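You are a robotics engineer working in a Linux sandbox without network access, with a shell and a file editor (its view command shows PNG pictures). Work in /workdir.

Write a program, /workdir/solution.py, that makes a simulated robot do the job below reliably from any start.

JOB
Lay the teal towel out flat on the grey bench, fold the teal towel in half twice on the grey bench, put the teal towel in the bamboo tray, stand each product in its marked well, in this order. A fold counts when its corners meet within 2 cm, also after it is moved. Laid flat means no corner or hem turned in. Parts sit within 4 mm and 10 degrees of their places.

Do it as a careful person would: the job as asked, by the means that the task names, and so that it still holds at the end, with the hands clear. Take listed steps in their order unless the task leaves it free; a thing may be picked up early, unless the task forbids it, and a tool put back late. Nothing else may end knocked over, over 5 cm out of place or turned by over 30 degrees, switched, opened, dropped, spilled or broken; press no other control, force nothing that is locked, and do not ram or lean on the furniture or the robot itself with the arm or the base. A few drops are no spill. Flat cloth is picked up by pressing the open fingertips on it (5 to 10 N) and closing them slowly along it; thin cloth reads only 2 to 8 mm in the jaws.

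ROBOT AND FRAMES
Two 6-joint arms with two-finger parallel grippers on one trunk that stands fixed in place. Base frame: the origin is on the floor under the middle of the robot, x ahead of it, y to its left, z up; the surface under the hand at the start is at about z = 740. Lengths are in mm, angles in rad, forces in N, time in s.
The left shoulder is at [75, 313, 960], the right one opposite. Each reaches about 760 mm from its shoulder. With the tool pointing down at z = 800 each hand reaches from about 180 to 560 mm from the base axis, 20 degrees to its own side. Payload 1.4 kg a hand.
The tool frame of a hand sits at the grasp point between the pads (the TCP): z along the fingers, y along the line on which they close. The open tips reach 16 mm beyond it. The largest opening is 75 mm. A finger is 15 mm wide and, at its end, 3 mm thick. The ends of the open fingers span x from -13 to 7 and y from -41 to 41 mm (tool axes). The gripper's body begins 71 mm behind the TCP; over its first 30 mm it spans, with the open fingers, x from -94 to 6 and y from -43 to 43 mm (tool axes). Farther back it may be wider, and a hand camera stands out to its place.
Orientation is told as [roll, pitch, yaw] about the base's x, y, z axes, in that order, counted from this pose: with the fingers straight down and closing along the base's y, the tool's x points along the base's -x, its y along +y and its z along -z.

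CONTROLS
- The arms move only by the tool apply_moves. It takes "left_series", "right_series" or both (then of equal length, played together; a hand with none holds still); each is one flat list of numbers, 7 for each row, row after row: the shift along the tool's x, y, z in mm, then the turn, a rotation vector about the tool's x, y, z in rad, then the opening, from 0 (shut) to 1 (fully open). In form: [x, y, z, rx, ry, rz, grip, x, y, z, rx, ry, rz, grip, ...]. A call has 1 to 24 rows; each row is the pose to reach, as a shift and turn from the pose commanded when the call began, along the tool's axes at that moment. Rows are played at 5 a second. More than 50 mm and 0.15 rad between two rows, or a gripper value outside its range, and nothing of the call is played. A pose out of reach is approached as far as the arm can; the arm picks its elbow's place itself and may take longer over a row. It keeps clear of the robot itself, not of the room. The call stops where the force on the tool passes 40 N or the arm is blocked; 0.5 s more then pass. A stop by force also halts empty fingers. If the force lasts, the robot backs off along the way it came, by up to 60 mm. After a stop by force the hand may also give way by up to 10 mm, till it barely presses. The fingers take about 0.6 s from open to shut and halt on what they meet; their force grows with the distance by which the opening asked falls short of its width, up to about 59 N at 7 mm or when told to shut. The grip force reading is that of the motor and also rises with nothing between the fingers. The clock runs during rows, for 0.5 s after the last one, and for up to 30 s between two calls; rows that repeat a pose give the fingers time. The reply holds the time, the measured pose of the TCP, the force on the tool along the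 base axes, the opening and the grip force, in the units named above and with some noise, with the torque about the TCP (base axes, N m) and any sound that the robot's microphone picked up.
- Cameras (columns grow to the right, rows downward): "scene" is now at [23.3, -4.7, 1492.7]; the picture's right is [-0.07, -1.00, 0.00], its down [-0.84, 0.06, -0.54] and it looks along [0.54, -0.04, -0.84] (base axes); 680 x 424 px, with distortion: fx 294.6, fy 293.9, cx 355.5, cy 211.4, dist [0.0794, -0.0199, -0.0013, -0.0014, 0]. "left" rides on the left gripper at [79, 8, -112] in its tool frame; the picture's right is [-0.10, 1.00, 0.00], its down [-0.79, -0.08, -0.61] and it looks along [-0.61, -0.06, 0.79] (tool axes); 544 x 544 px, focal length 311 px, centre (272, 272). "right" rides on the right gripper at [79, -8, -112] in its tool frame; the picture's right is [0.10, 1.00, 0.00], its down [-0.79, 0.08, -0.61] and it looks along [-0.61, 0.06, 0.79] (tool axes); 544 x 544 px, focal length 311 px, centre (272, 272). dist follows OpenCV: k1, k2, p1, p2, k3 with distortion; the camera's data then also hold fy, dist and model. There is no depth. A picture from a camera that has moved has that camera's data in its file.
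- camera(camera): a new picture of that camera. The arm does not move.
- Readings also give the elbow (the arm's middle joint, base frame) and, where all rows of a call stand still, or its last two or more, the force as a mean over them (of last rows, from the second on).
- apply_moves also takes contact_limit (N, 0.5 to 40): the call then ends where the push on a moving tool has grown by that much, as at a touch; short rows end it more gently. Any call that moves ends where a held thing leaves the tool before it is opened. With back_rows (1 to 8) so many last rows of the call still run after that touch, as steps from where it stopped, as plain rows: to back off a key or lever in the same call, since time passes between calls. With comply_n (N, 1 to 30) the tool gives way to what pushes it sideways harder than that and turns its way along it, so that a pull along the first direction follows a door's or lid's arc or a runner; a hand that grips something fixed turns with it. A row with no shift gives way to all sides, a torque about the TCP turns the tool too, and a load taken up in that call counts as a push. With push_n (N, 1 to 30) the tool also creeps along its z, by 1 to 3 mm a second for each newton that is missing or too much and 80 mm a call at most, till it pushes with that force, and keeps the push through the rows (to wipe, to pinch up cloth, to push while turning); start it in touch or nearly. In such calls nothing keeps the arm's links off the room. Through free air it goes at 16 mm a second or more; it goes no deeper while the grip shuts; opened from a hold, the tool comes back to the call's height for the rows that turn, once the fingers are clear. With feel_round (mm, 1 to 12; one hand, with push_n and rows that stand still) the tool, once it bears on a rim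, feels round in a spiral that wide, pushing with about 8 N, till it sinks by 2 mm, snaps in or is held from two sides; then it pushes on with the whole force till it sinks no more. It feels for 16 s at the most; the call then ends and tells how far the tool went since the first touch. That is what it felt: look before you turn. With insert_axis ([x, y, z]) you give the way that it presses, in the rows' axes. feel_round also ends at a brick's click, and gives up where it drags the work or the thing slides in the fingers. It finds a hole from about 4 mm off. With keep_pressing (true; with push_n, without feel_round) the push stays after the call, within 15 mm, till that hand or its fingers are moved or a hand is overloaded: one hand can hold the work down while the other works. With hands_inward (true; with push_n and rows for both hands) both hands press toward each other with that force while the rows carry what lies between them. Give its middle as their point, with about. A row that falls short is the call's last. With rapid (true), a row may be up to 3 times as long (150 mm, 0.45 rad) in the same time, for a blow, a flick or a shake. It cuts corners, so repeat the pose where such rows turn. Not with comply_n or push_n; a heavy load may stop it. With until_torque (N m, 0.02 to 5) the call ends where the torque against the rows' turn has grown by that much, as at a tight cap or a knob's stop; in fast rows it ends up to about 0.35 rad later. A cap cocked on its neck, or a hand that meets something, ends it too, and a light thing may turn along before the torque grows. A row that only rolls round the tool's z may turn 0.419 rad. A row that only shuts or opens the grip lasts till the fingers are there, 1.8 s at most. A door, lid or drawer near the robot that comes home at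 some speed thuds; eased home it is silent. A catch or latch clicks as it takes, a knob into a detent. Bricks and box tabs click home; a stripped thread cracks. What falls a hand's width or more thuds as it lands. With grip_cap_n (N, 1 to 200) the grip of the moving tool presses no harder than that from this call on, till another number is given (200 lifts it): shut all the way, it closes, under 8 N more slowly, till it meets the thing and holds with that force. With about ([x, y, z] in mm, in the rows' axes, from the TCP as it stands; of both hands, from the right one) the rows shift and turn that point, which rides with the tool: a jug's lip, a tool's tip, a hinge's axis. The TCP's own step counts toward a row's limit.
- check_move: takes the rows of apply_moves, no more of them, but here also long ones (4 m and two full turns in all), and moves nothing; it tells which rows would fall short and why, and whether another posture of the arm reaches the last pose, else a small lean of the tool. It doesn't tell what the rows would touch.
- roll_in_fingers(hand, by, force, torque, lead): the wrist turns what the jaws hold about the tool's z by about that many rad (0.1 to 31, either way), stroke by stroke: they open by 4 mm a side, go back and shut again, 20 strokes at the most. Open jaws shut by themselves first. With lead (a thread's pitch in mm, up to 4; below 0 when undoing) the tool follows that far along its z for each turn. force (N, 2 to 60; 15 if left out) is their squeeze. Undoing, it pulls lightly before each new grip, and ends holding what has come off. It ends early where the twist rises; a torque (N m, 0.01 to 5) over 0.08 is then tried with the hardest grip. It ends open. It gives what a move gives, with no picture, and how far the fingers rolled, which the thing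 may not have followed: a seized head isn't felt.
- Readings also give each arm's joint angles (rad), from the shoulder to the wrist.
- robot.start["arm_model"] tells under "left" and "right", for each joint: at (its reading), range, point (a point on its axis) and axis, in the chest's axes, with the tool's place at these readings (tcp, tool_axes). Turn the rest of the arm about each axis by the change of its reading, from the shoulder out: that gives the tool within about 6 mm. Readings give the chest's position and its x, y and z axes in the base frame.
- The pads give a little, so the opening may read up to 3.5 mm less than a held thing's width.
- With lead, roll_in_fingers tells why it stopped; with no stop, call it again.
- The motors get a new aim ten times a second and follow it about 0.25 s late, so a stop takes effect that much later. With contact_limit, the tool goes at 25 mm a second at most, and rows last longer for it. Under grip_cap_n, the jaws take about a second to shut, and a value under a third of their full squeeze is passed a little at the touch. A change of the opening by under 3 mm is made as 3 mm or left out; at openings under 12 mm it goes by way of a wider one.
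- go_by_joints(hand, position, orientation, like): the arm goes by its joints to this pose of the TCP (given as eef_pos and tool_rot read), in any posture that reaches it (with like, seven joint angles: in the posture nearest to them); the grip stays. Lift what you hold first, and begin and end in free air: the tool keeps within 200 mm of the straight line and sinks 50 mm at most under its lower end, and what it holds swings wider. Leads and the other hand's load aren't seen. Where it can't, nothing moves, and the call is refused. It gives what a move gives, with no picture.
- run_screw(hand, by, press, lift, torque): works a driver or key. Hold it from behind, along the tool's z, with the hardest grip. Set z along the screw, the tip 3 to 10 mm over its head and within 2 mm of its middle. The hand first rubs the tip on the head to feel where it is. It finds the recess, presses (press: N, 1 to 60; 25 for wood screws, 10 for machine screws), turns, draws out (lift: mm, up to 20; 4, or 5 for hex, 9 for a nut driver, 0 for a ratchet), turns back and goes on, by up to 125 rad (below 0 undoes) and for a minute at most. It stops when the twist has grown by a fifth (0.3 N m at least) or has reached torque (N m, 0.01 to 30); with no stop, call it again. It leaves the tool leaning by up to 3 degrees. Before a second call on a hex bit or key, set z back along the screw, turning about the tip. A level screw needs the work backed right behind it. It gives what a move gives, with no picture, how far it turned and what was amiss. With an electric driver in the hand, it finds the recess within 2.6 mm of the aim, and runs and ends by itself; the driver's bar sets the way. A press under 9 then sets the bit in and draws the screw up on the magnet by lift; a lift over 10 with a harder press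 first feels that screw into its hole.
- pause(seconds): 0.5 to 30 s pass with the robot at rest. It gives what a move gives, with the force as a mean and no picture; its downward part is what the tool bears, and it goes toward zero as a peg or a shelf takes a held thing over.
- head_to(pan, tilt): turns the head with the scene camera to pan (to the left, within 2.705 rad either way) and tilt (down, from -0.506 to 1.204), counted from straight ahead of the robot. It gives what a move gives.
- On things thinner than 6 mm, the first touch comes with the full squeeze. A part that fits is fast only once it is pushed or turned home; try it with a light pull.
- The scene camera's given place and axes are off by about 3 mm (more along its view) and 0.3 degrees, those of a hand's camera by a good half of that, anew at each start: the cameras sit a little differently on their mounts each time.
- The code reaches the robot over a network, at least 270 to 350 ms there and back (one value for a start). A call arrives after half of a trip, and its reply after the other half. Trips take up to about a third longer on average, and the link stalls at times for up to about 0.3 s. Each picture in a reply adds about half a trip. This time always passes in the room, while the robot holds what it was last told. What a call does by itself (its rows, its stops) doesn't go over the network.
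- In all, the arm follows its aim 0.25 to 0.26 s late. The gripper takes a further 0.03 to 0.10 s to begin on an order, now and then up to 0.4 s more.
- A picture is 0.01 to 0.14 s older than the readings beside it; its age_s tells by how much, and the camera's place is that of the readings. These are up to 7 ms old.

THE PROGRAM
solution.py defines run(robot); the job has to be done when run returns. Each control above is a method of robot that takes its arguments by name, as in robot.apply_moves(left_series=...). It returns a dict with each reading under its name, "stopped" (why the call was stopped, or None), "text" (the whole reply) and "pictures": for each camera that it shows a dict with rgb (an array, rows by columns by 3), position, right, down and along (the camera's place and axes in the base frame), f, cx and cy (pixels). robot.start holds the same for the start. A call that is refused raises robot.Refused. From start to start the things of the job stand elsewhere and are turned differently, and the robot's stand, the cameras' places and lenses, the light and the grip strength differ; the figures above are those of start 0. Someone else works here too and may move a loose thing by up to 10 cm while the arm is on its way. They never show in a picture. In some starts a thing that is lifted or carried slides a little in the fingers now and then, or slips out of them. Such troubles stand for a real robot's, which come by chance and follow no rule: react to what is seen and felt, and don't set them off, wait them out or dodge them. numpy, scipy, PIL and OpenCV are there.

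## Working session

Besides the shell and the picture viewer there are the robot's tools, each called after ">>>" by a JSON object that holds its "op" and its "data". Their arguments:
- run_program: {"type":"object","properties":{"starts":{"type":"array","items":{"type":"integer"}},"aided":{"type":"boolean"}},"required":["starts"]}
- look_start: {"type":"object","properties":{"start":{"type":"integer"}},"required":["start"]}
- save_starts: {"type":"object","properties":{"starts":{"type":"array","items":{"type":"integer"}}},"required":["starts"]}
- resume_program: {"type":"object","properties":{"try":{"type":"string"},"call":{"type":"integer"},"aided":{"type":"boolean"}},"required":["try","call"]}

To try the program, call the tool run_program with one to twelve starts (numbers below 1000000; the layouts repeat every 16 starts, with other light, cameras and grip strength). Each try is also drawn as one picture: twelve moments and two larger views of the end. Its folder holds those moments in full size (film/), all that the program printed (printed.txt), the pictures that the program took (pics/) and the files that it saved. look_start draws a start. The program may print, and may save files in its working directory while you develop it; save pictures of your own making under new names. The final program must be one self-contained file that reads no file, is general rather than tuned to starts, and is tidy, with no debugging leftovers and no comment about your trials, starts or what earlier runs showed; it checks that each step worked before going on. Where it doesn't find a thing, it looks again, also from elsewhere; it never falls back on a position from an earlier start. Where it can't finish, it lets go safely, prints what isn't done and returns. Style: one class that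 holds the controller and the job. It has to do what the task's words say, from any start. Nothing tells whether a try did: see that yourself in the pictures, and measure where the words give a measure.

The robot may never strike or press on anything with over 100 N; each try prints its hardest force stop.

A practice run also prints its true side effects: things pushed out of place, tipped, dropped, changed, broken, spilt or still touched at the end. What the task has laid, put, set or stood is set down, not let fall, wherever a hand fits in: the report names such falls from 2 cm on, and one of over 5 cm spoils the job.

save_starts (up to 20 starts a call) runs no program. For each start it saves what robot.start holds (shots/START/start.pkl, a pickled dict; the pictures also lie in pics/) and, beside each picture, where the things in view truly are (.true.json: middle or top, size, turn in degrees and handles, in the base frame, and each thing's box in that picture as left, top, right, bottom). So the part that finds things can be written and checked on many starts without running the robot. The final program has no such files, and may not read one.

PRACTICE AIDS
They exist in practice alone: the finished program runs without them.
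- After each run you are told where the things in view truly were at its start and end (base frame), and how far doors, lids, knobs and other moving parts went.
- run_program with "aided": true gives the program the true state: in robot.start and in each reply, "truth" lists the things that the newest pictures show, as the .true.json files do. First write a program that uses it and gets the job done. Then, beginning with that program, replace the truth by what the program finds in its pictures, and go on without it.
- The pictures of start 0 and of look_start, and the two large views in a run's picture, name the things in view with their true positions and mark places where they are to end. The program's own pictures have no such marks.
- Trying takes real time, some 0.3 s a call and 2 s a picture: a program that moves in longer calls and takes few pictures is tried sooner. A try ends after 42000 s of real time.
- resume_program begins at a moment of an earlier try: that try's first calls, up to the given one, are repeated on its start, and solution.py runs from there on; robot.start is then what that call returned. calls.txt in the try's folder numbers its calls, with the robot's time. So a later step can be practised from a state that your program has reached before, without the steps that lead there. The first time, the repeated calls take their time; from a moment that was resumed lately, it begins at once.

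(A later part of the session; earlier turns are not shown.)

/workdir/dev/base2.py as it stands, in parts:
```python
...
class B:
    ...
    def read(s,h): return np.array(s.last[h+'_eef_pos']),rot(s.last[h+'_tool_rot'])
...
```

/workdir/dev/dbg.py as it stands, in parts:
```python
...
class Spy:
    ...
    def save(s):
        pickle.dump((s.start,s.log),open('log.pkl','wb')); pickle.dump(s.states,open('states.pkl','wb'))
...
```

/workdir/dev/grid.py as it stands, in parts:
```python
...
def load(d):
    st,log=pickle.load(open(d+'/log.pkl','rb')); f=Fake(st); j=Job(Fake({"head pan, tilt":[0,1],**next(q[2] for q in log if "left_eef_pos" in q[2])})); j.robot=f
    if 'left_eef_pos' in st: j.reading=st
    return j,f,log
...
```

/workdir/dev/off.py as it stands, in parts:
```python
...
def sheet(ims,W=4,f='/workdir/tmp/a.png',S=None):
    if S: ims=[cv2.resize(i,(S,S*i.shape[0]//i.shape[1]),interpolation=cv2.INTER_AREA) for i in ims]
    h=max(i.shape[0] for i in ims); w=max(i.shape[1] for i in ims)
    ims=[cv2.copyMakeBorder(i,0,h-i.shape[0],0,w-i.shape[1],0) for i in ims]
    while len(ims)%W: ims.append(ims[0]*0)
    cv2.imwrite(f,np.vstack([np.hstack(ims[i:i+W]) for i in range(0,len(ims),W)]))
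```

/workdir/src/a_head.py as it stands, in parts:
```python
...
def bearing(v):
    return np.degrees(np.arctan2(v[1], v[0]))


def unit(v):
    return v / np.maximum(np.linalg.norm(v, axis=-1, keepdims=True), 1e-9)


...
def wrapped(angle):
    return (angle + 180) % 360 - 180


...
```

```bash
cd /workdir; cat dev/build.py dev/x19.py dev/x21.py; cat tmp/hg.py tmp/hg2.py; ls dev
```

```text
"build.py EXPERIMENT [RUNPREFIX MARK] -> solution.py"
import sys,glob,pickle
src=''.join(open(f).read() for f in sorted(glob.glob('/workdir/src/*.py')))
if len(sys.argv)>1:
    S=[]
    for pre,mark in zip(sys.argv[2::2],sys.argv[3::2]):
        for d in sorted(glob.glob(f'/workdir/runs/{pre}*')):
            try: st=pickle.load(open(d+'/states.pkl','rb')).get(mark)
            except Exception: continue
            if st:
                calls={int(l.split()[0]):l for l in open(d+'/calls.txt') if l[0].isdigit()}; n=st[0]
                while 'camera' in calls.get(n,''): n-=1
                S.append((n,st[1],d.split('/')[-1])); print(d.split('/')[-1],n,end='; ')
    src+=f'\nSTATES={S!r}\n'+open('/workdir/dev/dbg.py').read()+open(f'/workdir/dev/{sys.argv[1]}.py').read()
compile(src,'s','exec'); open('/workdir/solution.py','w').write(src)
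ORD={}
def fmt(x): return str(np.round(x).astype(int).tolist()).replace(' ','')
def towel_hooks(j,s,limit):
    def corners(): return np.array(s.truth['teal towel']['own_corners'])
    def tw(layers,q,L,a): s.p('TW',layers,q.round().tolist(),L.round(),round(a,3),corners().tolist()); ORD['q']=q; s.mark('tw%d'%s.n)
    def gap(i,h,g):
        c=corners(); s.p('PEEK',{11:'f1',17:'f2',22:'tray'}[int(h-BENCH)],'right',s.n,g)
        if h==BENCH+11:
            if i==3:
                r=np.argsort(c[:,1]); R=sorted(r[:2],key=lambda i:c[i,2]); Lf=sorted(r[2:],key=lambda i:c[i,2]); ORD['o']=[R[0],R[1],Lf[1],Lf[0]]
                A,B,C,D=c[ORD['o']]; u=unit(at_height(A+B-C-D,0)); F=np.array([u,np.cross(u,UP)]).T
                print('f1',fmt([(B-A)@F,(C-D)@F*[-1,1]]),end='')
            print(' m%.0f'%g,end='' if i==3 else '|')
        else:
            A,B,C,D=c[ORD['o']]; q=ORD['q']; yaw=bearing(q[1]+q[2]-q[0]-q[3]); F=np.array([-heading(yaw),heading(yaw+90)]).T
            x=fmt(np.array([B-A,C-A,D-A])@F); d=np.linalg.norm(c[:,None,:2]-c[:,:2],axis=-1).max()
            if h==BENCH+22 or not np.allclose(np.array([B-A,C-A,D-A]),ORD.get('last',0),atol=2.5): print('TRAY' if h==BENCH+22 else '',x,'%.0f m%.0f'%(d,g),end='|')
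            ORD['last']=np.array([B-A,C-A,D-A])
    def again():
        print('AGAIN',int(j.reading['clock']),end=' '); s.mark('again')
        if j.reading['clock']>limit-250: raise RuntimeError('long')
    over=j.lay_flat
    s.__dict__.update(tw=tw,gap=gap,again=again)
    p=s.p
    def guard(*a):
        p(*a)
        if a[0]=='FLAT':
            print('%d'%(100*a[1]),end=' ')
            if j.reading['clock']>limit-120: raise RuntimeError('long')
    s.p=guard
def main(j,s):
    towel_hooks(j,s,640)
    j.calibrate(); s.mark('cal'); print(j.do_towel(),int(j.reading['clock']))
ORD={}
def fmt(x): return str(np.round(x).astype(int).tolist()).replace(' ','')
def towel_hooks(j,s,limit):
    def corners(): return np.array(s.truth['teal towel']['own_corners'])
    def tw(layers,q,L,a): s.p('TW',layers,q.round().tolist(),L.round(),round(a,3),corners().tolist()); ORD['q']=q; s.mark('tw%d'%s.n)
    def gap(i,h,g):
        c=corners(); s.p('PEEK',{11:'f1',17:'f2',22:'tray'}[int(h-BENCH)],'right',s.n,g)
        if h==BENCH+11:
            if i==3:
                r=np.argsort(c[:,1]); R=sorted(r[:2],key=lambda i:c[i,2]); Lf=sorted(r[2:],key=lambda i:c[i,2]); ORD['o']=[R[0],R[1],Lf[1],Lf[0]]
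                A,B,C,D=c[ORD['o']]; u=unit(at_height(A+B-C-D,0)); F=np.array([u,np.cross(u,UP)]).T
                print('f1',fmt([(B-A)@F,(C-D)@F*[-1,1]]),end='')
            print(' m%.0f'%g,end='' if i==3 else '|')
        else:
            A,B,C,D=c[ORD['o']]; q=ORD['q']; yaw=bearing(q[1]+q[2]-q[0]-q[3]); F=np.array([-heading(yaw),heading(yaw+90)]).T
            x=fmt(np.array([B-A,C-A,D-A])@F); d=np.linalg.norm(c[:,None,:2]-c[:,:2],axis=-1).max()
            if h==BENCH+22 or not np.allclose(np.array([B-A,C-A,D-A]),ORD.get('last',0),atol=2.5): print('TRAY' if h==BENCH+22 else '',x,'%.0f m%.0f'%(d,g),end='|')
            ORD['last']=np.array([B-A,C-A,D-A])
    def again():
        print('AGAIN',int(j.reading['clock']),end=' '); s.mark('again')
        if j.reading['clock']>limit-250: raise RuntimeError('long')
    over=j.lay_flat
    s.__dict__.update(tw=tw,gap=gap,again=again)
    p=s.p
    def guard(*a):
        p(*a)
        if a[0]=='FLAT':
            print('%d'%(100*a[1]),end=' ')
            if j.reading['clock']>limit-120: raise RuntimeError('long')
    s.p=guard

def offs(s,q):
    c=np.array(s.truth['teal towel']['own_corners']); A,B,C,D=c[ORD['o']]; yaw=bearing(q[1]+q[2]-q[0]-q[3]); F=np.array([-heading(yaw),heading(yaw+90)]).T
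    return np.array([B-A,C-A,D-A])@F,np.linalg.norm(c[:,None,:2]-c[:,:2],axis=-1).max()

VARS={'rs':('r',(4,76,44,19,20,0)),'fd':('f',(18,76,66,14,22,0)),'fs':('f',(6,76,48,18,20,0)),'top':('r',(50,76,75,0,0,0)),'rh':('r',(20,76,70,7,14,0))}
def trial(j,s,q,name):
    edge,PINCHES[4]=VARS[name]
    c,along,across=(q[0],unit(q[3]-q[0]),unit(q[1]-q[0])) if edge=='r' else (q[1],unit(q[0]-q[1]),unit(q[2]-q[1]))
    if not j.take_edge({'right':(c,along,across)},4): j.let_go(['right']); return 0
    g=j.gap('right'); j.look('right'); G=j.tips('right'); R=leaning(facing(bearing(across)),bearing(along),20)
    j.drape([{'right':(at_height(G+a*along,BENCH+z),R)} for a,z in ((10,60),(45,110),(45,110),(5,70),(-22,24))],step=12)
    j.let_go(['right'],55); return g
def folds(j,s):
    v=j.overlook(); j.spread(sorted(j.towel_corners(v),key=lambda c:abs(wrapped(c[1]-10))/12-c[2])[0],False)
    if j.towel_quad(j.overlook())[2]<.7: return
    j.fold_twice(j.lay_flat())
    q=j.folded(j.overlook(),4)
    if q is None: return
    o,d=offs(s,q); print('f2',fmt(o),int(d),end='|')
    if d>45: return
    j.stroke(q); s.mark('f2'); names=list(VARS); k=int(j.things['caddy'][0]*100)%5; names=names[k:]+names[:k]; name=None
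    for nxt in names+[None]:
        q=j.towel_quad(j.overlook(),4)[0]; o2,d=offs(s,q)
        print(*((name,g,fmt(o2-o)) if name else ('st',fmt(o2),int(d))),end='|'); o=o2
        if d>55 or not nxt: break
        goal=np.array([370,j.lane-30,BENCH+17]); a=-bearing(q[1]+q[2]-q[0]-q[3])
        if np.linalg.norm((q.mean(0)-goal)[:2])>60 or abs(a)>20:
            j.slide(at_height(q.mean(0),BENCH+17),goal,a); q=j.towel_quad(j.overlook(),4)[0]
        name=nxt; g=trial(j,s,q,name)
def hangs(j,s):
    rng=np.random.default_rng(int(j.things['caddy'][0]*100)); kinds=[(24,0,0),(28,14,45),(28,-14,-45),(24,0,180)]; done=0
    for hold in range(7):
        if done>=3: break
        cs=j.towel_corners(j.overlook()); T=np.array(s.truth['teal towel']['own_corners'])
        cs.sort(key=lambda c:max(15,np.linalg.norm(T[:,:2]-c[0][:2],axis=1).min())-c[2]/10+rng.uniform(0,6)); c=cs[0]
        for k in rng.permutation(4):
            a,b,t=kinds[k]
            if j.pinch_pose('right',c[0]+a*heading(c[1]),c[1]-t) is not None: break
        if j.take_corner('right',(c[0],c[1],0),[(a,b,t,44),(a+7,b,t,52)]) is None: continue
        done+=1; print('h%d'%t,j.gap('right'),end=' ')
        for n in range(7):
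            yaw=rng.uniform(-55,135); tilt=rng.choice([-20,0,25]); kind=rng.integers(3)
            def st(x,y,z,lean): p=np.array([x,j.lane+y,z]); return {'right':(p,leaning(facing(yaw,tilt*(lean<40)),bearing(p-arm_base('right')),lean))}
            mid=[[(440,5,940,25),(365,-80,835,10)],[(400,55,940,20),(305,-30,835,5)],[(480,-25,940,25),(420,-130,835,10)]][kind]
            p=j.tips('right'); up=[{'right':(at_height(p,900),j.aim('right')[1])},st(450,20,1040,40),st(500,80,1130,50),st(495,75,1050,42)]
            if not j.drape(up,step=40) or not j.drape([st(*m) for m in mid]+[st(300,-150,775,0)],step=30): break
            j.look('scene'); s.p('HANG',s.n,t,round(yaw),tilt,kind,j.gap('right'),n)
        j.carry([{'right':(np.array([300,j.lane-120,752]),j.aim('right')[1])}]); j.let_go(['right'])
def main(j,s):
    towel_hooks(j,s,420)
    j.calibrate(); j.lane=j.find_lane(j.survey(['tray']))
    try: folds(j,s)
    except Exception as e: print('EXC',repr(e)[:60]); s.p(traceback.format_exc())
    s.mark('hangs'); hangs(j,s)
import sys
exec(open('/workdir/dev/grid.py').read().split("if __name__")[0])
R=[]
for d in sorted(glob.glob(f'/workdir/runs/{sys.argv[1]}*')):
    H={int(l.split()[1]):l.split()[2:] for l in open(d+'/out.txt') if l.startswith('HANG')}
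    j,V=views(d,('scene',),lambda i,w:i in H)
    for v in V:
        j.reading=v['reading']; j.errors,j.mounts,j.things,j.products=pickle.loads(v['state'])
        t=v['truth'].get('teal towel')
        if not t: continue
        T=np.array(t['own_corners']); tp=j.tips('right'); dist=np.linalg.norm(T-tp,axis=1); k=dist.argmin()
        out,plain=j.towel_outline(v); cs=j.towel_corners(v)
        im,px=level(v,box=(160,660,-270,230),lane=j.things['bench'][1])
        R.append(dict(d=d[-3:],n=v['n'],par=[float(x) for x in H[v['n']]],T=np.roll(T,-k,0),tips=tp,nheld=(dist<60).sum(),out=out,plain=plain,cs=cs,im=im,y0=j.things['bench'][1],view={k:v[k] for k in('rgb','eye','axes','focal','centre','dist','clear')}))
pickle.dump(R,open(f'/workdir/tmp/hg{sys.argv[1]}.pkl','wb')); print(len(R))
import pickle,numpy as np,sys
R=pickle.load(open('/workdir/tmp/hg069.pkl','rb'))
rows=[]
for r in R:
    T=r['T']; ok=[]
    for k in (1,3,2):
        alone=np.linalg.norm(np.delete(T,k,0)[:,:2]-T[k,:2],axis=1).min()>25
        ok.append(alone and any(np.linalg.norm(c[0][:2]-T[k,:2])<12 and c[2]>-5 for c in r['cs']))
    rows.append(r['par']+[r['nheld'],ok[0] or ok[1],ok[2]])
A=np.array(rows,float); print(len(A),'held',np.bincount(A[:,6].astype(int)))
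A=A[A[:,6]==1]; print('adj',A[:,7].mean(),'opp',A[:,8].mean())
for name,col in (('twist',0),('tilt',2),('kind',3),('n',5)):
    print(name,{int(v):(int(A[A[:,col]==v,7].sum()),int((A[:,col]==v).sum())) for v in np.unique(A[:,col])})
for t in (0,45,-45,180):
    print(t,[(a,int(A[m,7].sum()),int(m.sum())) for a in range(-55,135,38) for m in [(A[:,0]==t)&(A[:,1]>=a)&(A[:,1]<a+38)]])
s='';last=None
for r,a in zip(R,rows):
    if a[5]==0: s+=' %s/%d/%.1f:'%(r['d'],a[0],a[4])
    s+='X' if a[6]!=1 else '1' if a[7] else '.'
print(s)
base.py
base2.py
build.py
cache_held.py
caddy.py
clear.py
dbg.py
e1.py
e2.py
e3.py
e4.py
e5.py
e6.py
e7.py
ends.py
f1tab.py
flog.sh
geo.py
grid.py
hands.py
held.py
heldeval.py
ins.py
kin.py
lay.py
mont.py
off.py
peeks.py
pfind.py
pplan.py
rolls.py
seq.py
showheld.py
showlook.py
showsight.py
sighteval.py
tabs.py
top.py
track.py
trackstat.py
v1.py
v2.py
v3.py
v4.py
v5.py
v6.py
wlog.py
x1.py
x10.py
x11.py
x12.py
x13.py
x14.py
x15.py
x16.py
x17.py
x18.py
x19.py
x2.py
x20.py
x21.py
x3.py
x4.py
x5.py
x6.py
x7.py
x8.py
x9.py
zoom.py
```

```bash
cd /workdir; cat dev/dbg.py dev/grid.py; cat tmp/seq6.py; cat tmp/ed.py; ls runs | tail -15; ls runs/069_139 runs/069_139/film | head -60
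```

```text
import pickle, time, traceback
np.set_printoptions(suppress=True,linewidth=220,precision=1)
class Spy:
    def __init__(s,robot): s.r=robot; s.start=robot.start; s.Refused=robot.Refused; s.log=[]; s.n=0; s.truth={}; s.job=None; s.out=open('out.txt','w'); s.states={}; s.t0=time.time()
    def p(s,*a): print(*a,file=s.out,flush=True)
    def __getattr__(s,name):
        def f(**k):
            import sys
            fr=sys._getframe(1); where=[]
            while fr and len(where)<7: where.append(fr.f_code.co_name); fr=fr.f_back
            where=[w for w in where if w not in('play','move','f','run','main','<module>','<dictcomp>','<listcomp>')][:3]
            r=getattr(s.r,name)(**k); s.n+=1; j=s.job
            s.log.append((name,k,r,j and pickle.dumps((j.errors,j.mounts,j.things,j.products)),where,s.n))
            for t in r.get('truth',[]): s.truth[t['name']]=t
            if name=='camera':
                t={t['name']:t for t in r.get('truth',[])}.get('teal towel')
                s.p(s.n,'cam',k['camera'],'/'.join(where),*([np.array(t['own_corners']).astype(int).tolist(),t['top_z'],t['lies_open']] if t and SHOW_TOWEL else []))
            if name=='apply_moves' and j:
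                old=j.reading; j.reading=r
                x=[l for l in r['text'].split('\n') if l and not l.startswith(('left_','right_','clock','chest','head','left joints','right joints','stops so far'))]
                for h in HANDS:
                    if h+'_series' in k:
                        p,R=j.pose(h); q,Q=j.aim(h)
                        s.p(s.n,r['clock'],'/'.join(where),h[0],'tips',j.tips(h),'err',p-q,np.degrees(rotvec(R@Q.T)),'F',r[h+'_contact_force'],'gap',r[h+'_finger_gap'])
                if x: s.p('     >>',x)
                j.reading=old
            return r
        return f
    def mark(s,tag):
        j=s.job; s.states[tag]=(s.n,pickle.dumps({k:v for k,v in j.__dict__.items() if k!='robot'})); s.p('==== MARK',tag,s.n,j.reading.get('clock'),round(time.time()-s.t0))
    def save(s):
        pickle.dump((s.start,s.log),open('log.pkl','wb')); pickle.dump(s.states,open('states.pkl','wb'))
SHOW_TOWEL=True
def run(robot):
    spy=Spy(robot); global STATE; STATE=None
    if STATES and robot.start.get('clock',1)>0:
        def far(st):
            r=pickle.loads(st[1])['reading']
            if 'left_eef_pos' in robot.start: return sum(np.abs(np.array(r[k])-robot.start[k]).sum() for k in('left_eef_pos','right_eef_pos','clock'))
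            return np.abs(np.array(next(iter(robot.start['pictures'].values()))['position'])-pickle.loads(st[1]).get('_eye',0)).sum()
        STATE=min(STATES,key=far); spy.p('RESUME',STATE[2],far(STATE),list(robot.start)[:8])
    if STATE:
        j=Job.__new__(Job); j.__dict__.update(pickle.loads(STATE[1])); j.robot=spy; spy.n=STATE[0]
    else: j=Job(spy)
    spy.job=j
    try: main(j,spy)
    except Exception as e: print('EXC',repr(e)[:150]); spy.p(traceback.format_exc())
    spy.save()
"grid.py RUN what[,what] : rectified scene pictures of all starts of a run; what = index into the scene views"
exec(open('/workdir/dev/off.py').read())
def load(d):
    st,log=pickle.load(open(d+'/log.pkl','rb')); f=Fake(st); j=Job(Fake({"head pan, tilt":[0,1],**next(q[2] for q in log if "left_eef_pos" in q[2])})); j.robot=f
    if 'left_eef_pos' in st: j.reading=st
    return j,f,log
def views(d,cams=('scene','left','right'),sel=None):
    j,f,log=load(d); V=[]
    for n,k,r,state,where,i in log:
        if 'left_eef_pos' in r: j.reading=r
        if n=='camera' and k['camera'] in cams and (sel is None or sel(i,where)):
            j.errors,j.mounts,j.things,j.products=pickle.loads(state); f.nxt=r; v=j.look(k['camera']); v.update(n=i,where=where,truth={t['name']:t for t in r.get('truth',[])},reading=j.reading,state=state); V.append(v)
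    return j,V
def level(v,box=(160,620,-290,170),lane=0,k=1.):
    g=ground(box[0],box[1],box[2]+lane,box[3]+lane,744,k); im=(sample(v['rgb'],project(v,g))[...,::-1]*190).clip(0,255).astype('u1'); im=np.rot90(im.transpose(1,0,2),2).copy()
    px=lambda q:(int(im.shape[1]-1-(q[1]-g[0,0,1])/k),int(im.shape[0]-1-(q[0]-g[0,0,0])/k))
    for q in v['truth'].get('teal towel',{}).get('own_corners',[]): cv2.circle(im,px(q),3,(0,0,255),-1)
    return im,px
if __name__=='__main__':
    ims=[]; idx=[int(a) for a in sys.argv[2].split(',')]
    for d in sorted(glob.glob(f'/workdir/runs/{sys.argv[1]}*')):
        j,V=views(d,('scene',))
        for i in idx:
            if -len(V)<=i<len(V):
                v=V[i]; t=v['truth'].get('teal towel'); y=t['centre'][1]+60 if t else 0; im,_=level(v,lane=y)
                cv2.putText(im,f"{d.split('start')[1]} #{v['n']} {t and t['lies_open']}",(4,22),0,.8,(0,0,0),2); ims.append(im)
    sheet(ims,int(sys.argv[3]) if len(sys.argv)>3 else 4,S=int(sys.argv[4]) if len(sys.argv)>4 else 300)
import sys
exec(open('/workdir/dev/grid.py').read().split("if __name__")[0])
cols=int(sys.argv[2]); ims=[]
for d,a in [x.split(':') for x in sys.argv[1].split(',')]:
  j,V=views('/workdir/runs/'+d,('scene',),lambda i,w:('lay_flat' in w or 'spread' in w) and int(a)<=i); row=[]
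  for v in V[:cols]:
    t=v['truth'].get('teal towel'); im,px=level(v,box=(160,640,-260,220),lane=j.things['bench'][1])
    for k,q in enumerate(t['own_corners'] if t else []): cv2.circle(im,px(q),7,[(0,0,255),(0,255,255),(255,0,255),(255,255,255)][k],-1)
    cv2.putText(im,f"{d.split('start')[1]} #{v['n']}",(4,34),0,1.2,(0,0,0),2); row.append(im)
  ims+=row+[row[0]*0]*(cols-len(row))
sheet(ims,cols,S=int(sys.argv[3]))
import re
def sub(f,a,b,n=1):
    f='/workdir/src/'+f; s=open(f).read(); assert s.count(a)>=1,(f,a[:60]); assert n==0 or s.count(a)==n,(f,a[:60],s.count(a)); open(f,'w').write(s.replace(a,b))
def between(f,a,b,new):
    f='/workdir/src/'+f; s=open(f).read(); i=s.index(a); k=s.index(b,i) if b else len(s); open(f,'w').write(s[:i]+new+s[k:])
068_start123
068_start124
068_start125
069_start128
069_start129
069_start130
069_start131
069_start132
069_start133
069_start134
069_start136
069_start137
069_start139
069_start140
069_start142ls: cannot access 'runs/069_139': No such file or directory
ls: cannot access 'runs/069_139/film': No such file or directory
```

```bash
cd /workdir; cat > tmp/hg3.py <<'E'
import sys
exec(open('/workdir/dev/grid.py').read().split("if __name__")[0])
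R=pickle.load(open('/workdir/tmp/hg069.pkl','rb'))
ims=[]
for r in R:
    T=r['T']; ok=[]
    for k in (1,3):
        alone=np.linalg.norm(np.delete(T,k,0)[:,:2]-T[k,:2],axis=1).min()>25
        ok.append(alone and any(np.linalg.norm(c[0][:2]-T[k,:2])<12 and c[2]>-5 for c in r['cs']))
    if r['nheld']==1 and any(ok)==bool(int(sys.argv[1])):
        im=r['im'].copy(); px=lambda q:(int(im.shape[1]-1-(q[1]-r['y0']+270)),int(im.shape[0]-1-(q[0]-160)))
        for k,q in enumerate(T): cv2.circle(im,px(q),6,[(0,0,255),(0,255,255),(255,0,255),(255,255,255)][k],-1)
        for c in r['cs']:
            if c[2]>-5: cv2.circle(im,px(c[0]),12,(0,0,0),2); cv2.putText(im,'%d'%c[2],px(c[0]+[15,15,0]),0,.8,(0,0,200),2)
        cv2.putText(im,f"{r['d']} {r['n']} {int(r['par'][0])}",(4,30),0,1,(0,0,0),2); ims.append(im)
print(len(ims)); a=int(sys.argv[2]); sheet(ims[a::int(sys.argv[3])][:30],6,S=300)
E
python3 tmp/hg3.py 1 0 2
```

```text
59
```

View /workdir/tmp/a.png

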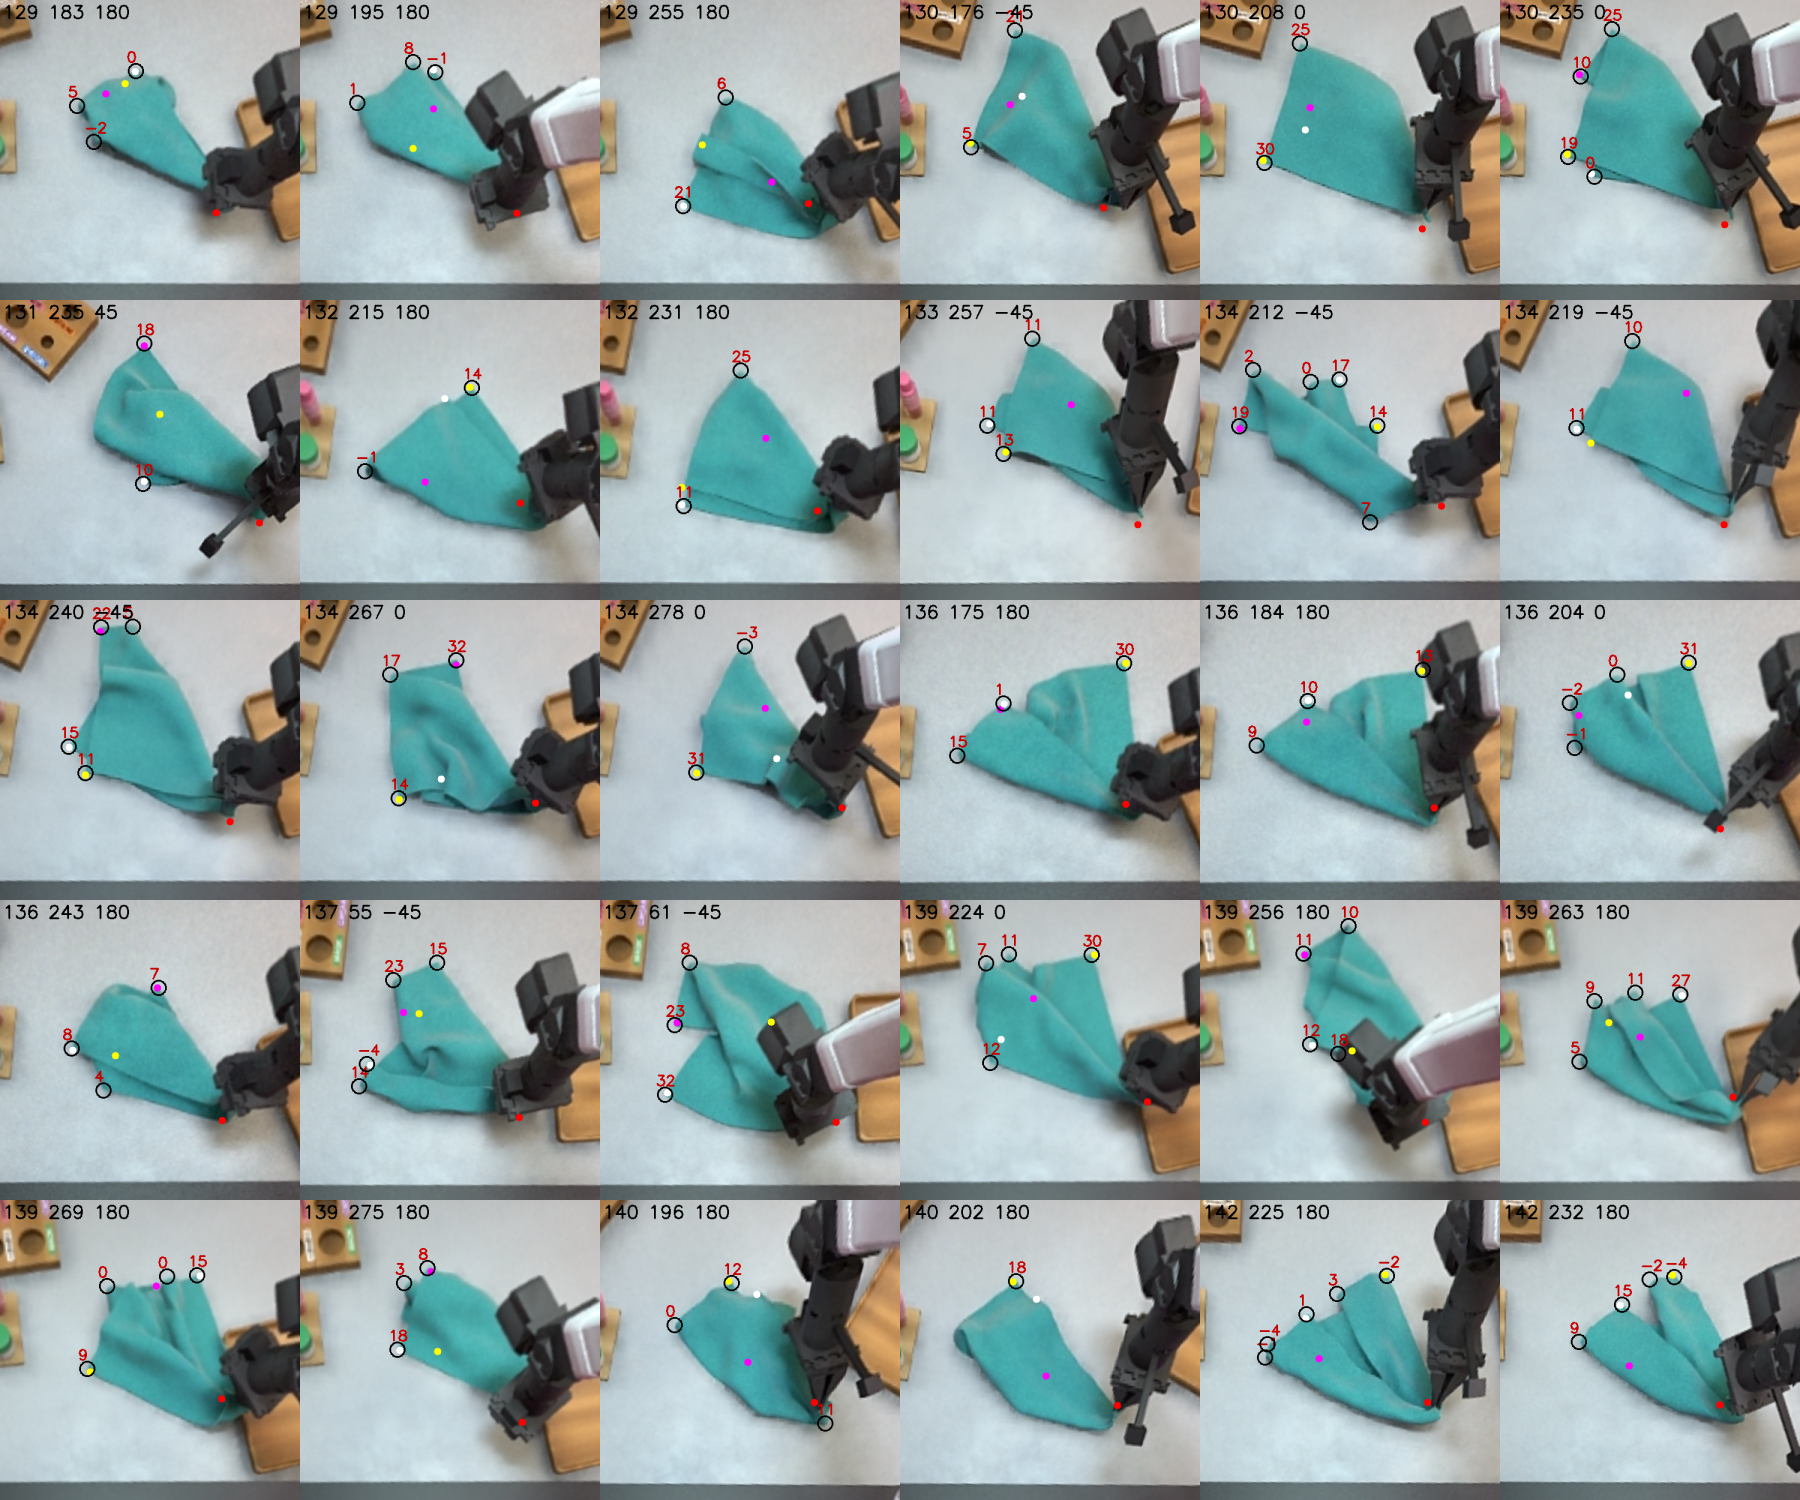

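```bash
cd /workdir; cat > tmp/hg4.py <<'E'
import sys
exec(open('/workdir/dev/grid.py').read().split("if __name__")[0])
R=pickle.load(open('/workdir/tmp/hg069.pkl','rb'))
rows=[]
for n,r in enumerate(R):
    T=r['T']; out=r['out']
    for c in r['cs']:
        d=np.linalg.norm(T[:,:2]-c[0][:2],axis=1); k=d.argmin()
        lab=(k in(1,3)) and d[k]<16
        hem=r['tips']-c[0]; L=np.hypot(*hem[:2]); tw=wrapped(c[1]-bearing(hem))
        i=np.linalg.norm(out-c[0],axis=1).argmin(); way=1 if tw>0 else -1
        # along the side that leads to the hand
        idx=(i+way*np.arange(5,260))%len(out); seen=out[idx[:np.r_[r['plain'][idx],False].argmin()]]
        s=seen[::15]; b=np.unwrap(np.radians([bearing(v) for v in np.diff(s,axis=0)])) if len(s)>3 else np.zeros(3)
        kink=np.degrees(abs(b[2:]-b[:-2]).max())
        a1,a2=(unit(out[(i+w*30)%len(out)]-out[(i+w*5)%len(out)]) for w in(1,-1)); ang=(bearing(a2)-bearing(a1))%360
        rows.append([n,r['nheld'],lab,(k==2 and d[k]<16),L,tw,c[2],len(seen),kink,ang,bearing(-hem)])
A=np.array(rows,float); np.save('/workdir/tmp/hgA.npy',A)
import matplotlib; matplotlib.use('agg'); import matplotlib.pyplot as P
f,ax=P.subplots(2,3,figsize=(18,11)); B=A[(A[:,1]>=1)&(A[:,6]>-8)]
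col=np.where(B[:,2]>0,np.where(B[:,1]==1,'r','orange'),np.where(B[:,3]>0,'b','0.6'))
for a,(x,y) in zip(ax.ravel(),[(4,5),(4,6),(5,6),(8,6),(9,4),(10,5)]): a.scatter(B[:,x],B[:,y],c=col,s=14); a.set_xlabel('n h lab opp L tw merit seen kink ang bear'.split()[x]); a.set_ylabel('n h lab opp L tw merit seen kink ang bear'.split()[y])
P.tight_layout(); P.savefig('/workdir/tmp/a.png')
E
python3 tmp/hg4.py
```

```text
Traceback (most recent call last):
  File "/workdir/tmp/hg4.py", line 19, in <module>
    import matplotlib; matplotlib.use('agg'); import matplotlib.pyplot as P
    ^^^^^^^^^^^^^^^^^
ModuleNotFoundError: No module named 'matplotlib'
```

```bash
cd /workdir; cat > tmp/sc.py <<'E'
import numpy as np,cv2
def scat(B,col,pairs,names,W=600,cols=3):
    ims=[]
    for x,y in pairs:
        im=np.full((W,W,3),255,'u1'); X,Y=B[:,x],B[:,y]; lx,hx,ly,hy=np.percentile(X,.5),np.percentile(X,99.5),np.percentile(Y,.5),np.percentile(Y,99.5)
        f=lambda a,b:(int(40+(a-lx)/(hx-lx)*(W-60)),int(W-30-(b-ly)/(hy-ly)*(W-60)))
        for lo,hi,ax in((lx,hx,0),(ly,hy,1)):
            st=[s for s in(1,2,5,10,20,25,45,50,100) if (hi-lo)/s<11][0]
            for t in np.arange(np.ceil(lo/st)*st,hi,st):
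                a,b=(f(t,ly),f(t,hy)) if ax==0 else (f(lx,t),f(hx,t)); cv2.line(im,a,b,(225,)*3); cv2.putText(im,'%g'%t,(a[0]-12,a[1]+18) if ax==0 else (2,a[1]),0,.42,(0,0,0))
        for a,b,c in zip(X,Y,col): cv2.circle(im,f(a,b),3,tuple(map(int,c)),-1)
        cv2.putText(im,names[x]+' / '+names[y],(50,18),0,.6,(0,0,0)); ims.append(im)
    cv2.imwrite('/workdir/tmp/a.png',np.vstack([np.hstack(ims[i:i+cols]) for i in range(0,len(ims),cols)]))
E
python3 - <<'E'
exec(open('/workdir/tmp/sc.py').read())
A=np.load('/workdir/tmp/hgA.npy'); B=A[A[:,6]>-8]
col=[(0,0,255) if b[2] and b[1]==1 else (0,170,255) if b[2] else (255,0,0) if b[3] else (150,150,150) for b in B]
scat(B,col,[(4,5),(4,6),(5,6),(8,6),(9,4),(10,5)],'n h lab opp L tw merit seen kink ang bear'.split())
E
```

```text
(no output)
```

View /workdir/tmp/a.png

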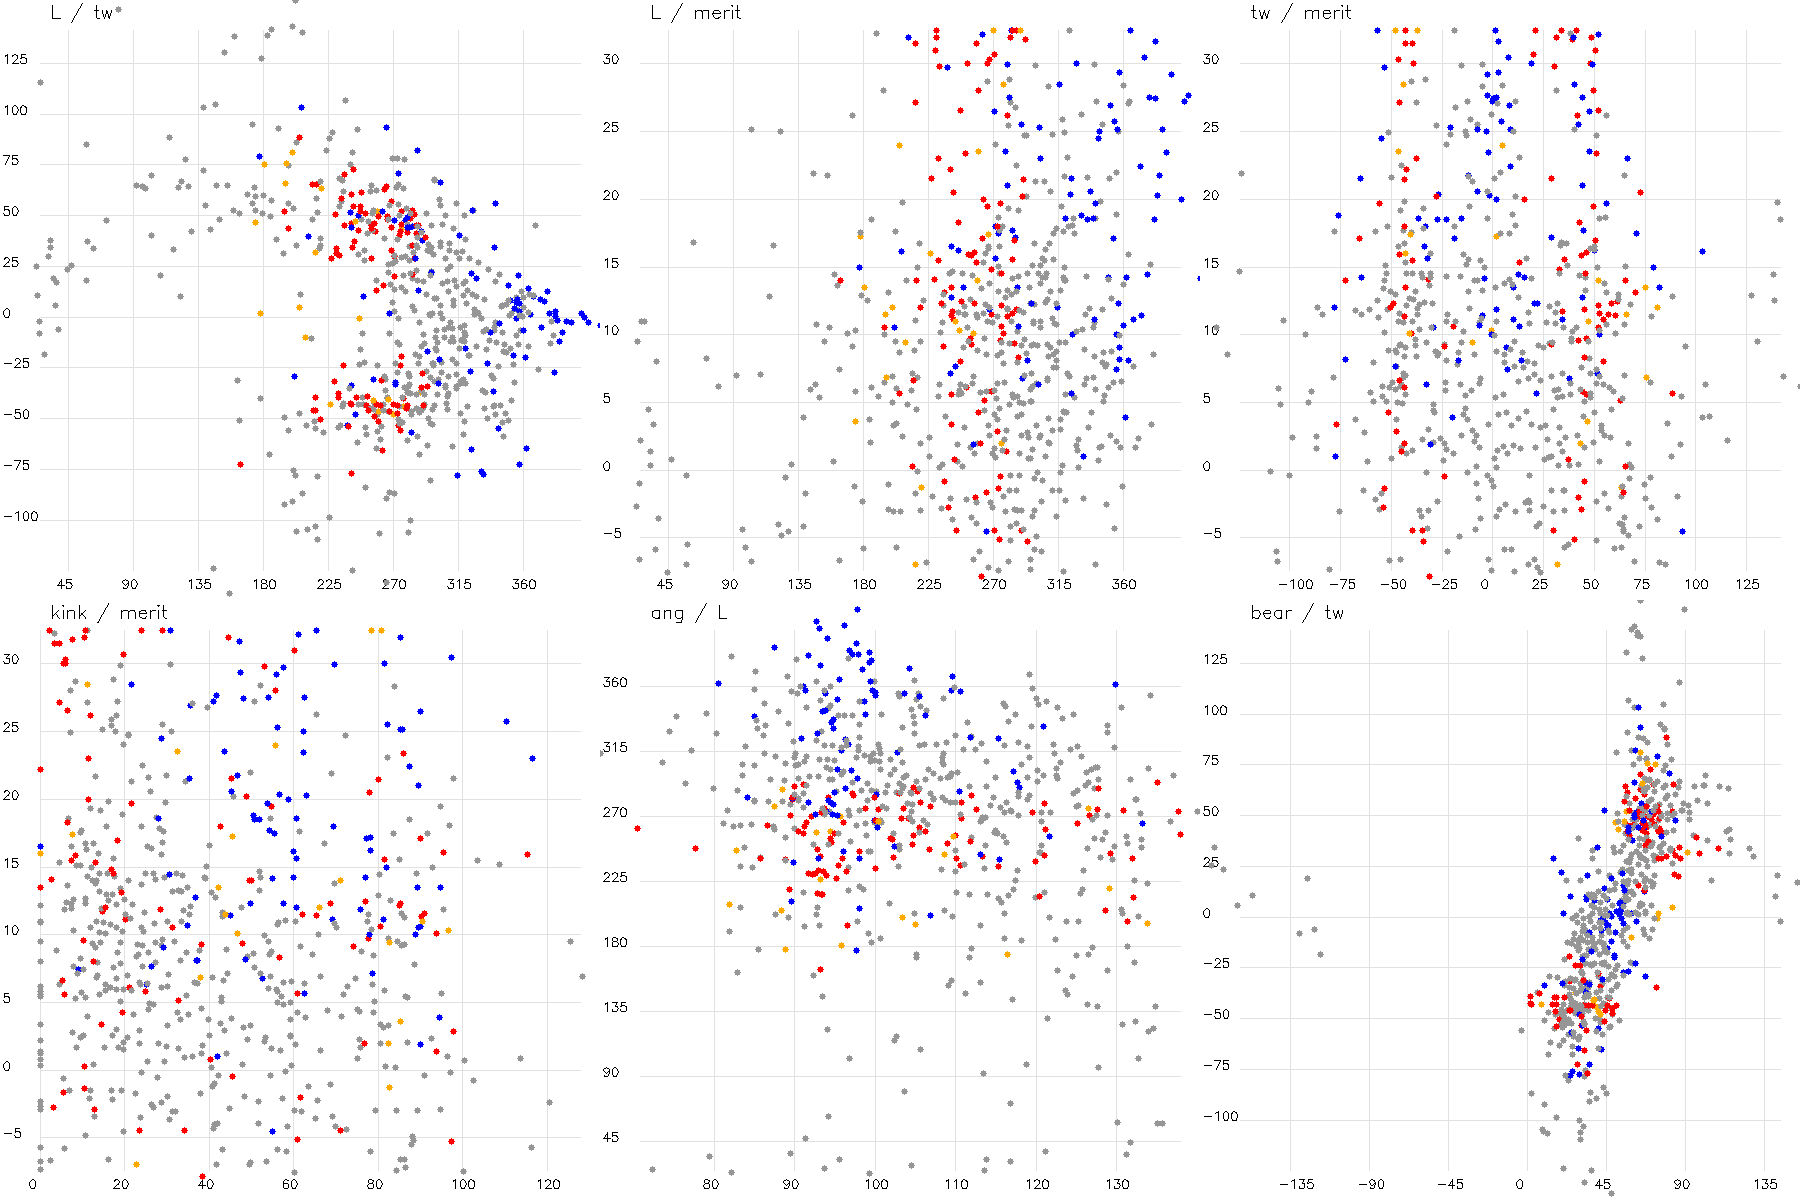

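```bash
cd /workdir; python3 - <<'E'
import numpy as np,itertools
A=np.load('/workdir/tmp/hgA.npy'); A=A[A[:,1]==1]
res=[]
for a,c,w,b,k,g in itertools.product((.3,.6,1),(245,255),(15,25,35),(.3,.6,1),(0,),(0,.3)):
    S=A[:,6]-a*abs(abs(A[:,5])-44)-b*np.maximum(0,abs(A[:,4]-c)-w)-g*abs(A[:,9]-92)
    best={}
    for s,r in zip(S,A):
        if r[0] not in best or s>best[r[0]][0]: best[r[0]]=(s,r[2])
    X=np.array(sorted(best.values(),reverse=True)); cum=X[:,1].cumsum()
    res.append((cum[[19,29,39,49,69]].sum(),(a,c,w,b,g),cum[[19,29,39,49,69]],X[[19,29,39,49,69],0].round()))
res.sort(key=lambda r:-r[0]); print(len(X))
for r in res[:12]: print(r)
print([r for r in res if r[1][-1]==0][:5])
E
```

```text
201
(np.float64(160.0), (0.3, 245, 15, 1, 0.3), array([18., 26., 32., 39., 45.]), array([13.,  9.,  6.,  4., -1.]))
(np.float64(157.0), (0.3, 245, 15, 0.6, 0), array([19., 27., 31., 36., 44.]), array([17., 14., 11.,  9.,  6.]))
(np.float64(156.0), (0.3, 245, 15, 0.6, 0.3), array([19., 26., 32., 35., 44.]), array([16., 12.,  9.,  6.,  3.]))
(np.float64(156.0), (0.3, 245, 15, 1, 0), array([19., 26., 32., 35., 44.]), array([15., 12.,  8.,  7.,  3.]))
(np.float64(156.0), (0.6, 245, 15, 1, 0.3), array([18., 25., 33., 36., 44.]), array([12.,  7.,  3.,  0., -4.]))
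(np.float64(155.0), (0.6, 245, 15, 0.6, 0.3), array([19., 26., 30., 36., 44.]), array([15., 10.,  6.,  3., -1.]))
(np.float64(155.0), (0.6, 245, 15, 1, 0), array([19., 25., 31., 37., 43.]), array([15.,  9.,  5.,  4., -0.]))
(np.float64(154.0), (0.6, 245, 15, 0.6, 0), array([19., 26., 31., 35., 43.]), array([16., 11.,  9.,  5.,  3.]))
(np.float64(153.0), (0.3, 245, 25, 1, 0), array([19., 26., 30., 35., 43.]), array([18., 15., 12., 11.,  8.]))
(np.float64(153.0), (1, 245, 25, 1, 0), array([19., 25., 30., 36., 43.]), array([16., 13.,  7.,  5.,  1.]))
(np.float64(152.0), (1, 245, 15, 1, 0.3), array([18., 25., 31., 34., 44.]), array([11.,  4.,  0., -4., -8.]))
(np.float64(150.0), (0.3, 245, 25, 1, 0.3), array([19., 24., 30., 34., 43.]), array([17., 13., 11.,  9.,  5.]))
[(np.float64(157.0), (0.3, 245, 15, 0.6, 0), array([19., 27., 31., 36., 44.]), array([17., 14., 11.,  9.,  6.])), (np.float64(156.0), (0.3, 245, 15, 1, 0), array([19., 26., 32., 35., 44.]), array([15., 12.,  8.,  7.,  3.])), (np.float64(155.0), (0.6, 245, 15, 1, 0), array([19., 25., 31., 37., 43.]), array([15.,  9.,  5.,  4., -0.])), (np.float64(154.0), (0.6, 245, 15, 0.6, 0), array([19., 26., 31., 35., 43.]), array([16., 11.,  9.,  5.,  3.])), (np.float64(153.0), (0.3, 245, 25, 1, 0), array([19., 26., 30., 35., 43.]), array([18., 15., 12., 11.,  8.]))]
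```

```bash
cd /workdir; for d in runs/068* runs/069*; do echo -n "${d:5:3}_${d:14}: "; head -c 420 $d/printed.txt | tr '\n' ' ' | sed 's/|\(rs\|fd\|fs\|top\|rh\) .*//; s/|h[-0-9].*//'; echo; done
```

```text
068_112: 33 79 95 100 f1 [[3,2],[-9,8]] m14 m4|f2 [[4,5],[7,1],[-9,0]] 16|st [[5,4],[10,0],[-3,3]] 13|apex 8.8 [[-8,-3],[-7,-10],[-16,-6]] 22|low 17.4 [[-1,2],[5,-1],[7,-4]] 19|free 10.8 [[9,-14],[8,-14],[15,-14]] 29|
068_113: 33 32 42 44 49 EXC RuntimeError('long') 
068_114: 33 95 99 f1 [[6,-3],[-13,11]] m17 m9|f2 [[5,-1],[3,-3],[-15,-8]] 20|st [[6,-2],[6,-2],[-10,3]] 16|apex 9.9 [[3,-1],[1,-10],[-2,-8]] 21|low 10.2 [[5,-17],[7,-15],[-1,-9]] 30|free 7.8 [[-5,2],[-3,4],[-2,0]] 26|
068_115: 33 95 98 f1 [[10,-6],[-14,6]] m18 m12|EXC TypeError("'NoneType' object is not subscriptable") 
068_116: 33 92 96 96 95 99 f1 [[5,0],[-11,9]] m14 m4|f2 [[6,3],[10,0],[-6,-2]] 16|st [[6,3],[11,2],[-1,6]] 12|apex 8.7 [[4,-5],[0,-1],[-15,9]] 31|low 20.7 [[1,-2],[-1,-1],[4,-12]] 24|free 10.8 [[14,-18],[19,-19],[22,-18]] 34|
068_117: 33 94 97 f1 [[7,3],[-10,6]] m13 m5|f2 [[7,3],[6,12],[-5,4]] 14|st [[6,3],[7,12],[-5,11]] 14|low 10.6 [[5,-8],[5,0],[-4,4]] 29|apex 8.9 [[14,-2],[11,-15],[10,-9]] 28|free 13.5 [[-5,10],[-3,6],[-8,5]] 29|
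068_118: 33 94 98 f1 [[10,-21],[-17,3]] m18 m37|EXC TypeError("'NoneType' object is not subscriptable") 
068_119: 33 90 98 f1 [[2,2],[-5,3]] m9 m4|f2 [[3,5],[16,-4],[4,-2]] 16|st [[3,3],[19,-1],[12,5]] 19|apex 8.8 [[20,-8],[23,-18],[11,-12]] 46|low 8.0 [[-5,-33],[-9,-24],[-24,-17]] 54|free 8.6 [[-5,12],[3,6],[1,7]] 51|
068_120: 33 94 99 f1 [[11,7],[-11,9]] m16 m4|f2 [[9,8],[13,4],[-8,-2]] 21|st [[9,7],[15,2],[-4,9]] 20|low 9.7 [[-3,-6],[0,-10],[-14,-1]] 36|apex 13.1 [[26,-34],[20,-34],[28,-38]] 54|free 6.7 [[80,-22],[121,-84],[128,-76]] 200|
068_123: 33 95 f1 [[10,3],[-18,-1]] m19 m6|EXC TypeError("'NoneType' object is not subscriptable") 
068_124: 34 92 98 f1 [[4,-18],[-18,4]] m21 m26|f2 [[7,-14],[-12,-10],[-146,-104]] 179|
068_125: 34 96 f1 [[3,3],[-4,-7]] m12 m3|f2 [[2,2],[24,-4],[2,-3]] 24|st [[2,2],[26,-5],[8,-1]] 26|apex 10.7 [[-13,3],[-15,-7],[-67,37]] 84|
069_128: 90 97 f1 [[14,-1],[-20,21]] m32h-45 5.4 h0 3.8 h180 4.2 
069_129: 82 98 f1 [[4,3],[-9,2]] m10 m5|f2 [[4,6],[-3,2],[-20,0]] 24|st [[3,3],[0,3],[-12,8]] 15
069_130: 97 f1 [[9,-3],[-17,11]] m22 m2|f2 [[10,-2],[0,6],[-15,5]] 26|st [[9,-3],[2,4],[-16,14]] 30
069_131: 95 98 f1 [[9,0],[-8,1]] m10 m4|f2 [[7,0],[2,11],[-15,6]] 22|st [[7,0],[2,12],[-14,14]] 25
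069_132: 90 97 f1 [[8,2],[-8,8]] m11 m4|f2 [[8,5],[7,3],[-2,-3]] 12|st [[8,4],[10,4],[0,1]] 10
069_133: 86 93 94 96 f1 [[8,-7],[18,-12]] m24 m15|f2 [[8,-5],[-20,-17],[-10,-7]] 30|st [[9,-6],[-14,-4],[-7,-5]] 23
069_134: 82 90 91 98 100 f1 [[10,-5],[-13,9]] m17 m13|f2 [[9,-2],[9,-8],[-15,-20]] 30|st [[9,-5],[8,-10],[-3,-5]] 12
069_136: 90 97 f1 [[8,-2],[-6,1]] m7 m3|f2 [[8,0],[4,-6],[-12,-6]] 20|st [[8,-3],[7,-7],[-9,-2]] 17
069_137: h-45 2.4 h-45 4.2 h-45 2.2 
069_139: 75 95 99 f1 [[3,2],[-9,1]] m10 m3|f2 [[3,5],[7,8],[-6,0]] 15|st [[3,5],[8,8],[-2,7]] 11
069_140: 93 97 f1 [[5,6],[-14,4]] m17 m7|f2 [[6,6],[12,-2],[-5,-4]] 17|st [[6,7],[11,-2],[-2,-3]] 13
069_142: 81 98 f1 [[4,1],[-11,4]] m12 m4|f2 [[5,3],[3,7],[-6,3]] 11|st [[5,3],[3,8],[-6,8]] 11
```

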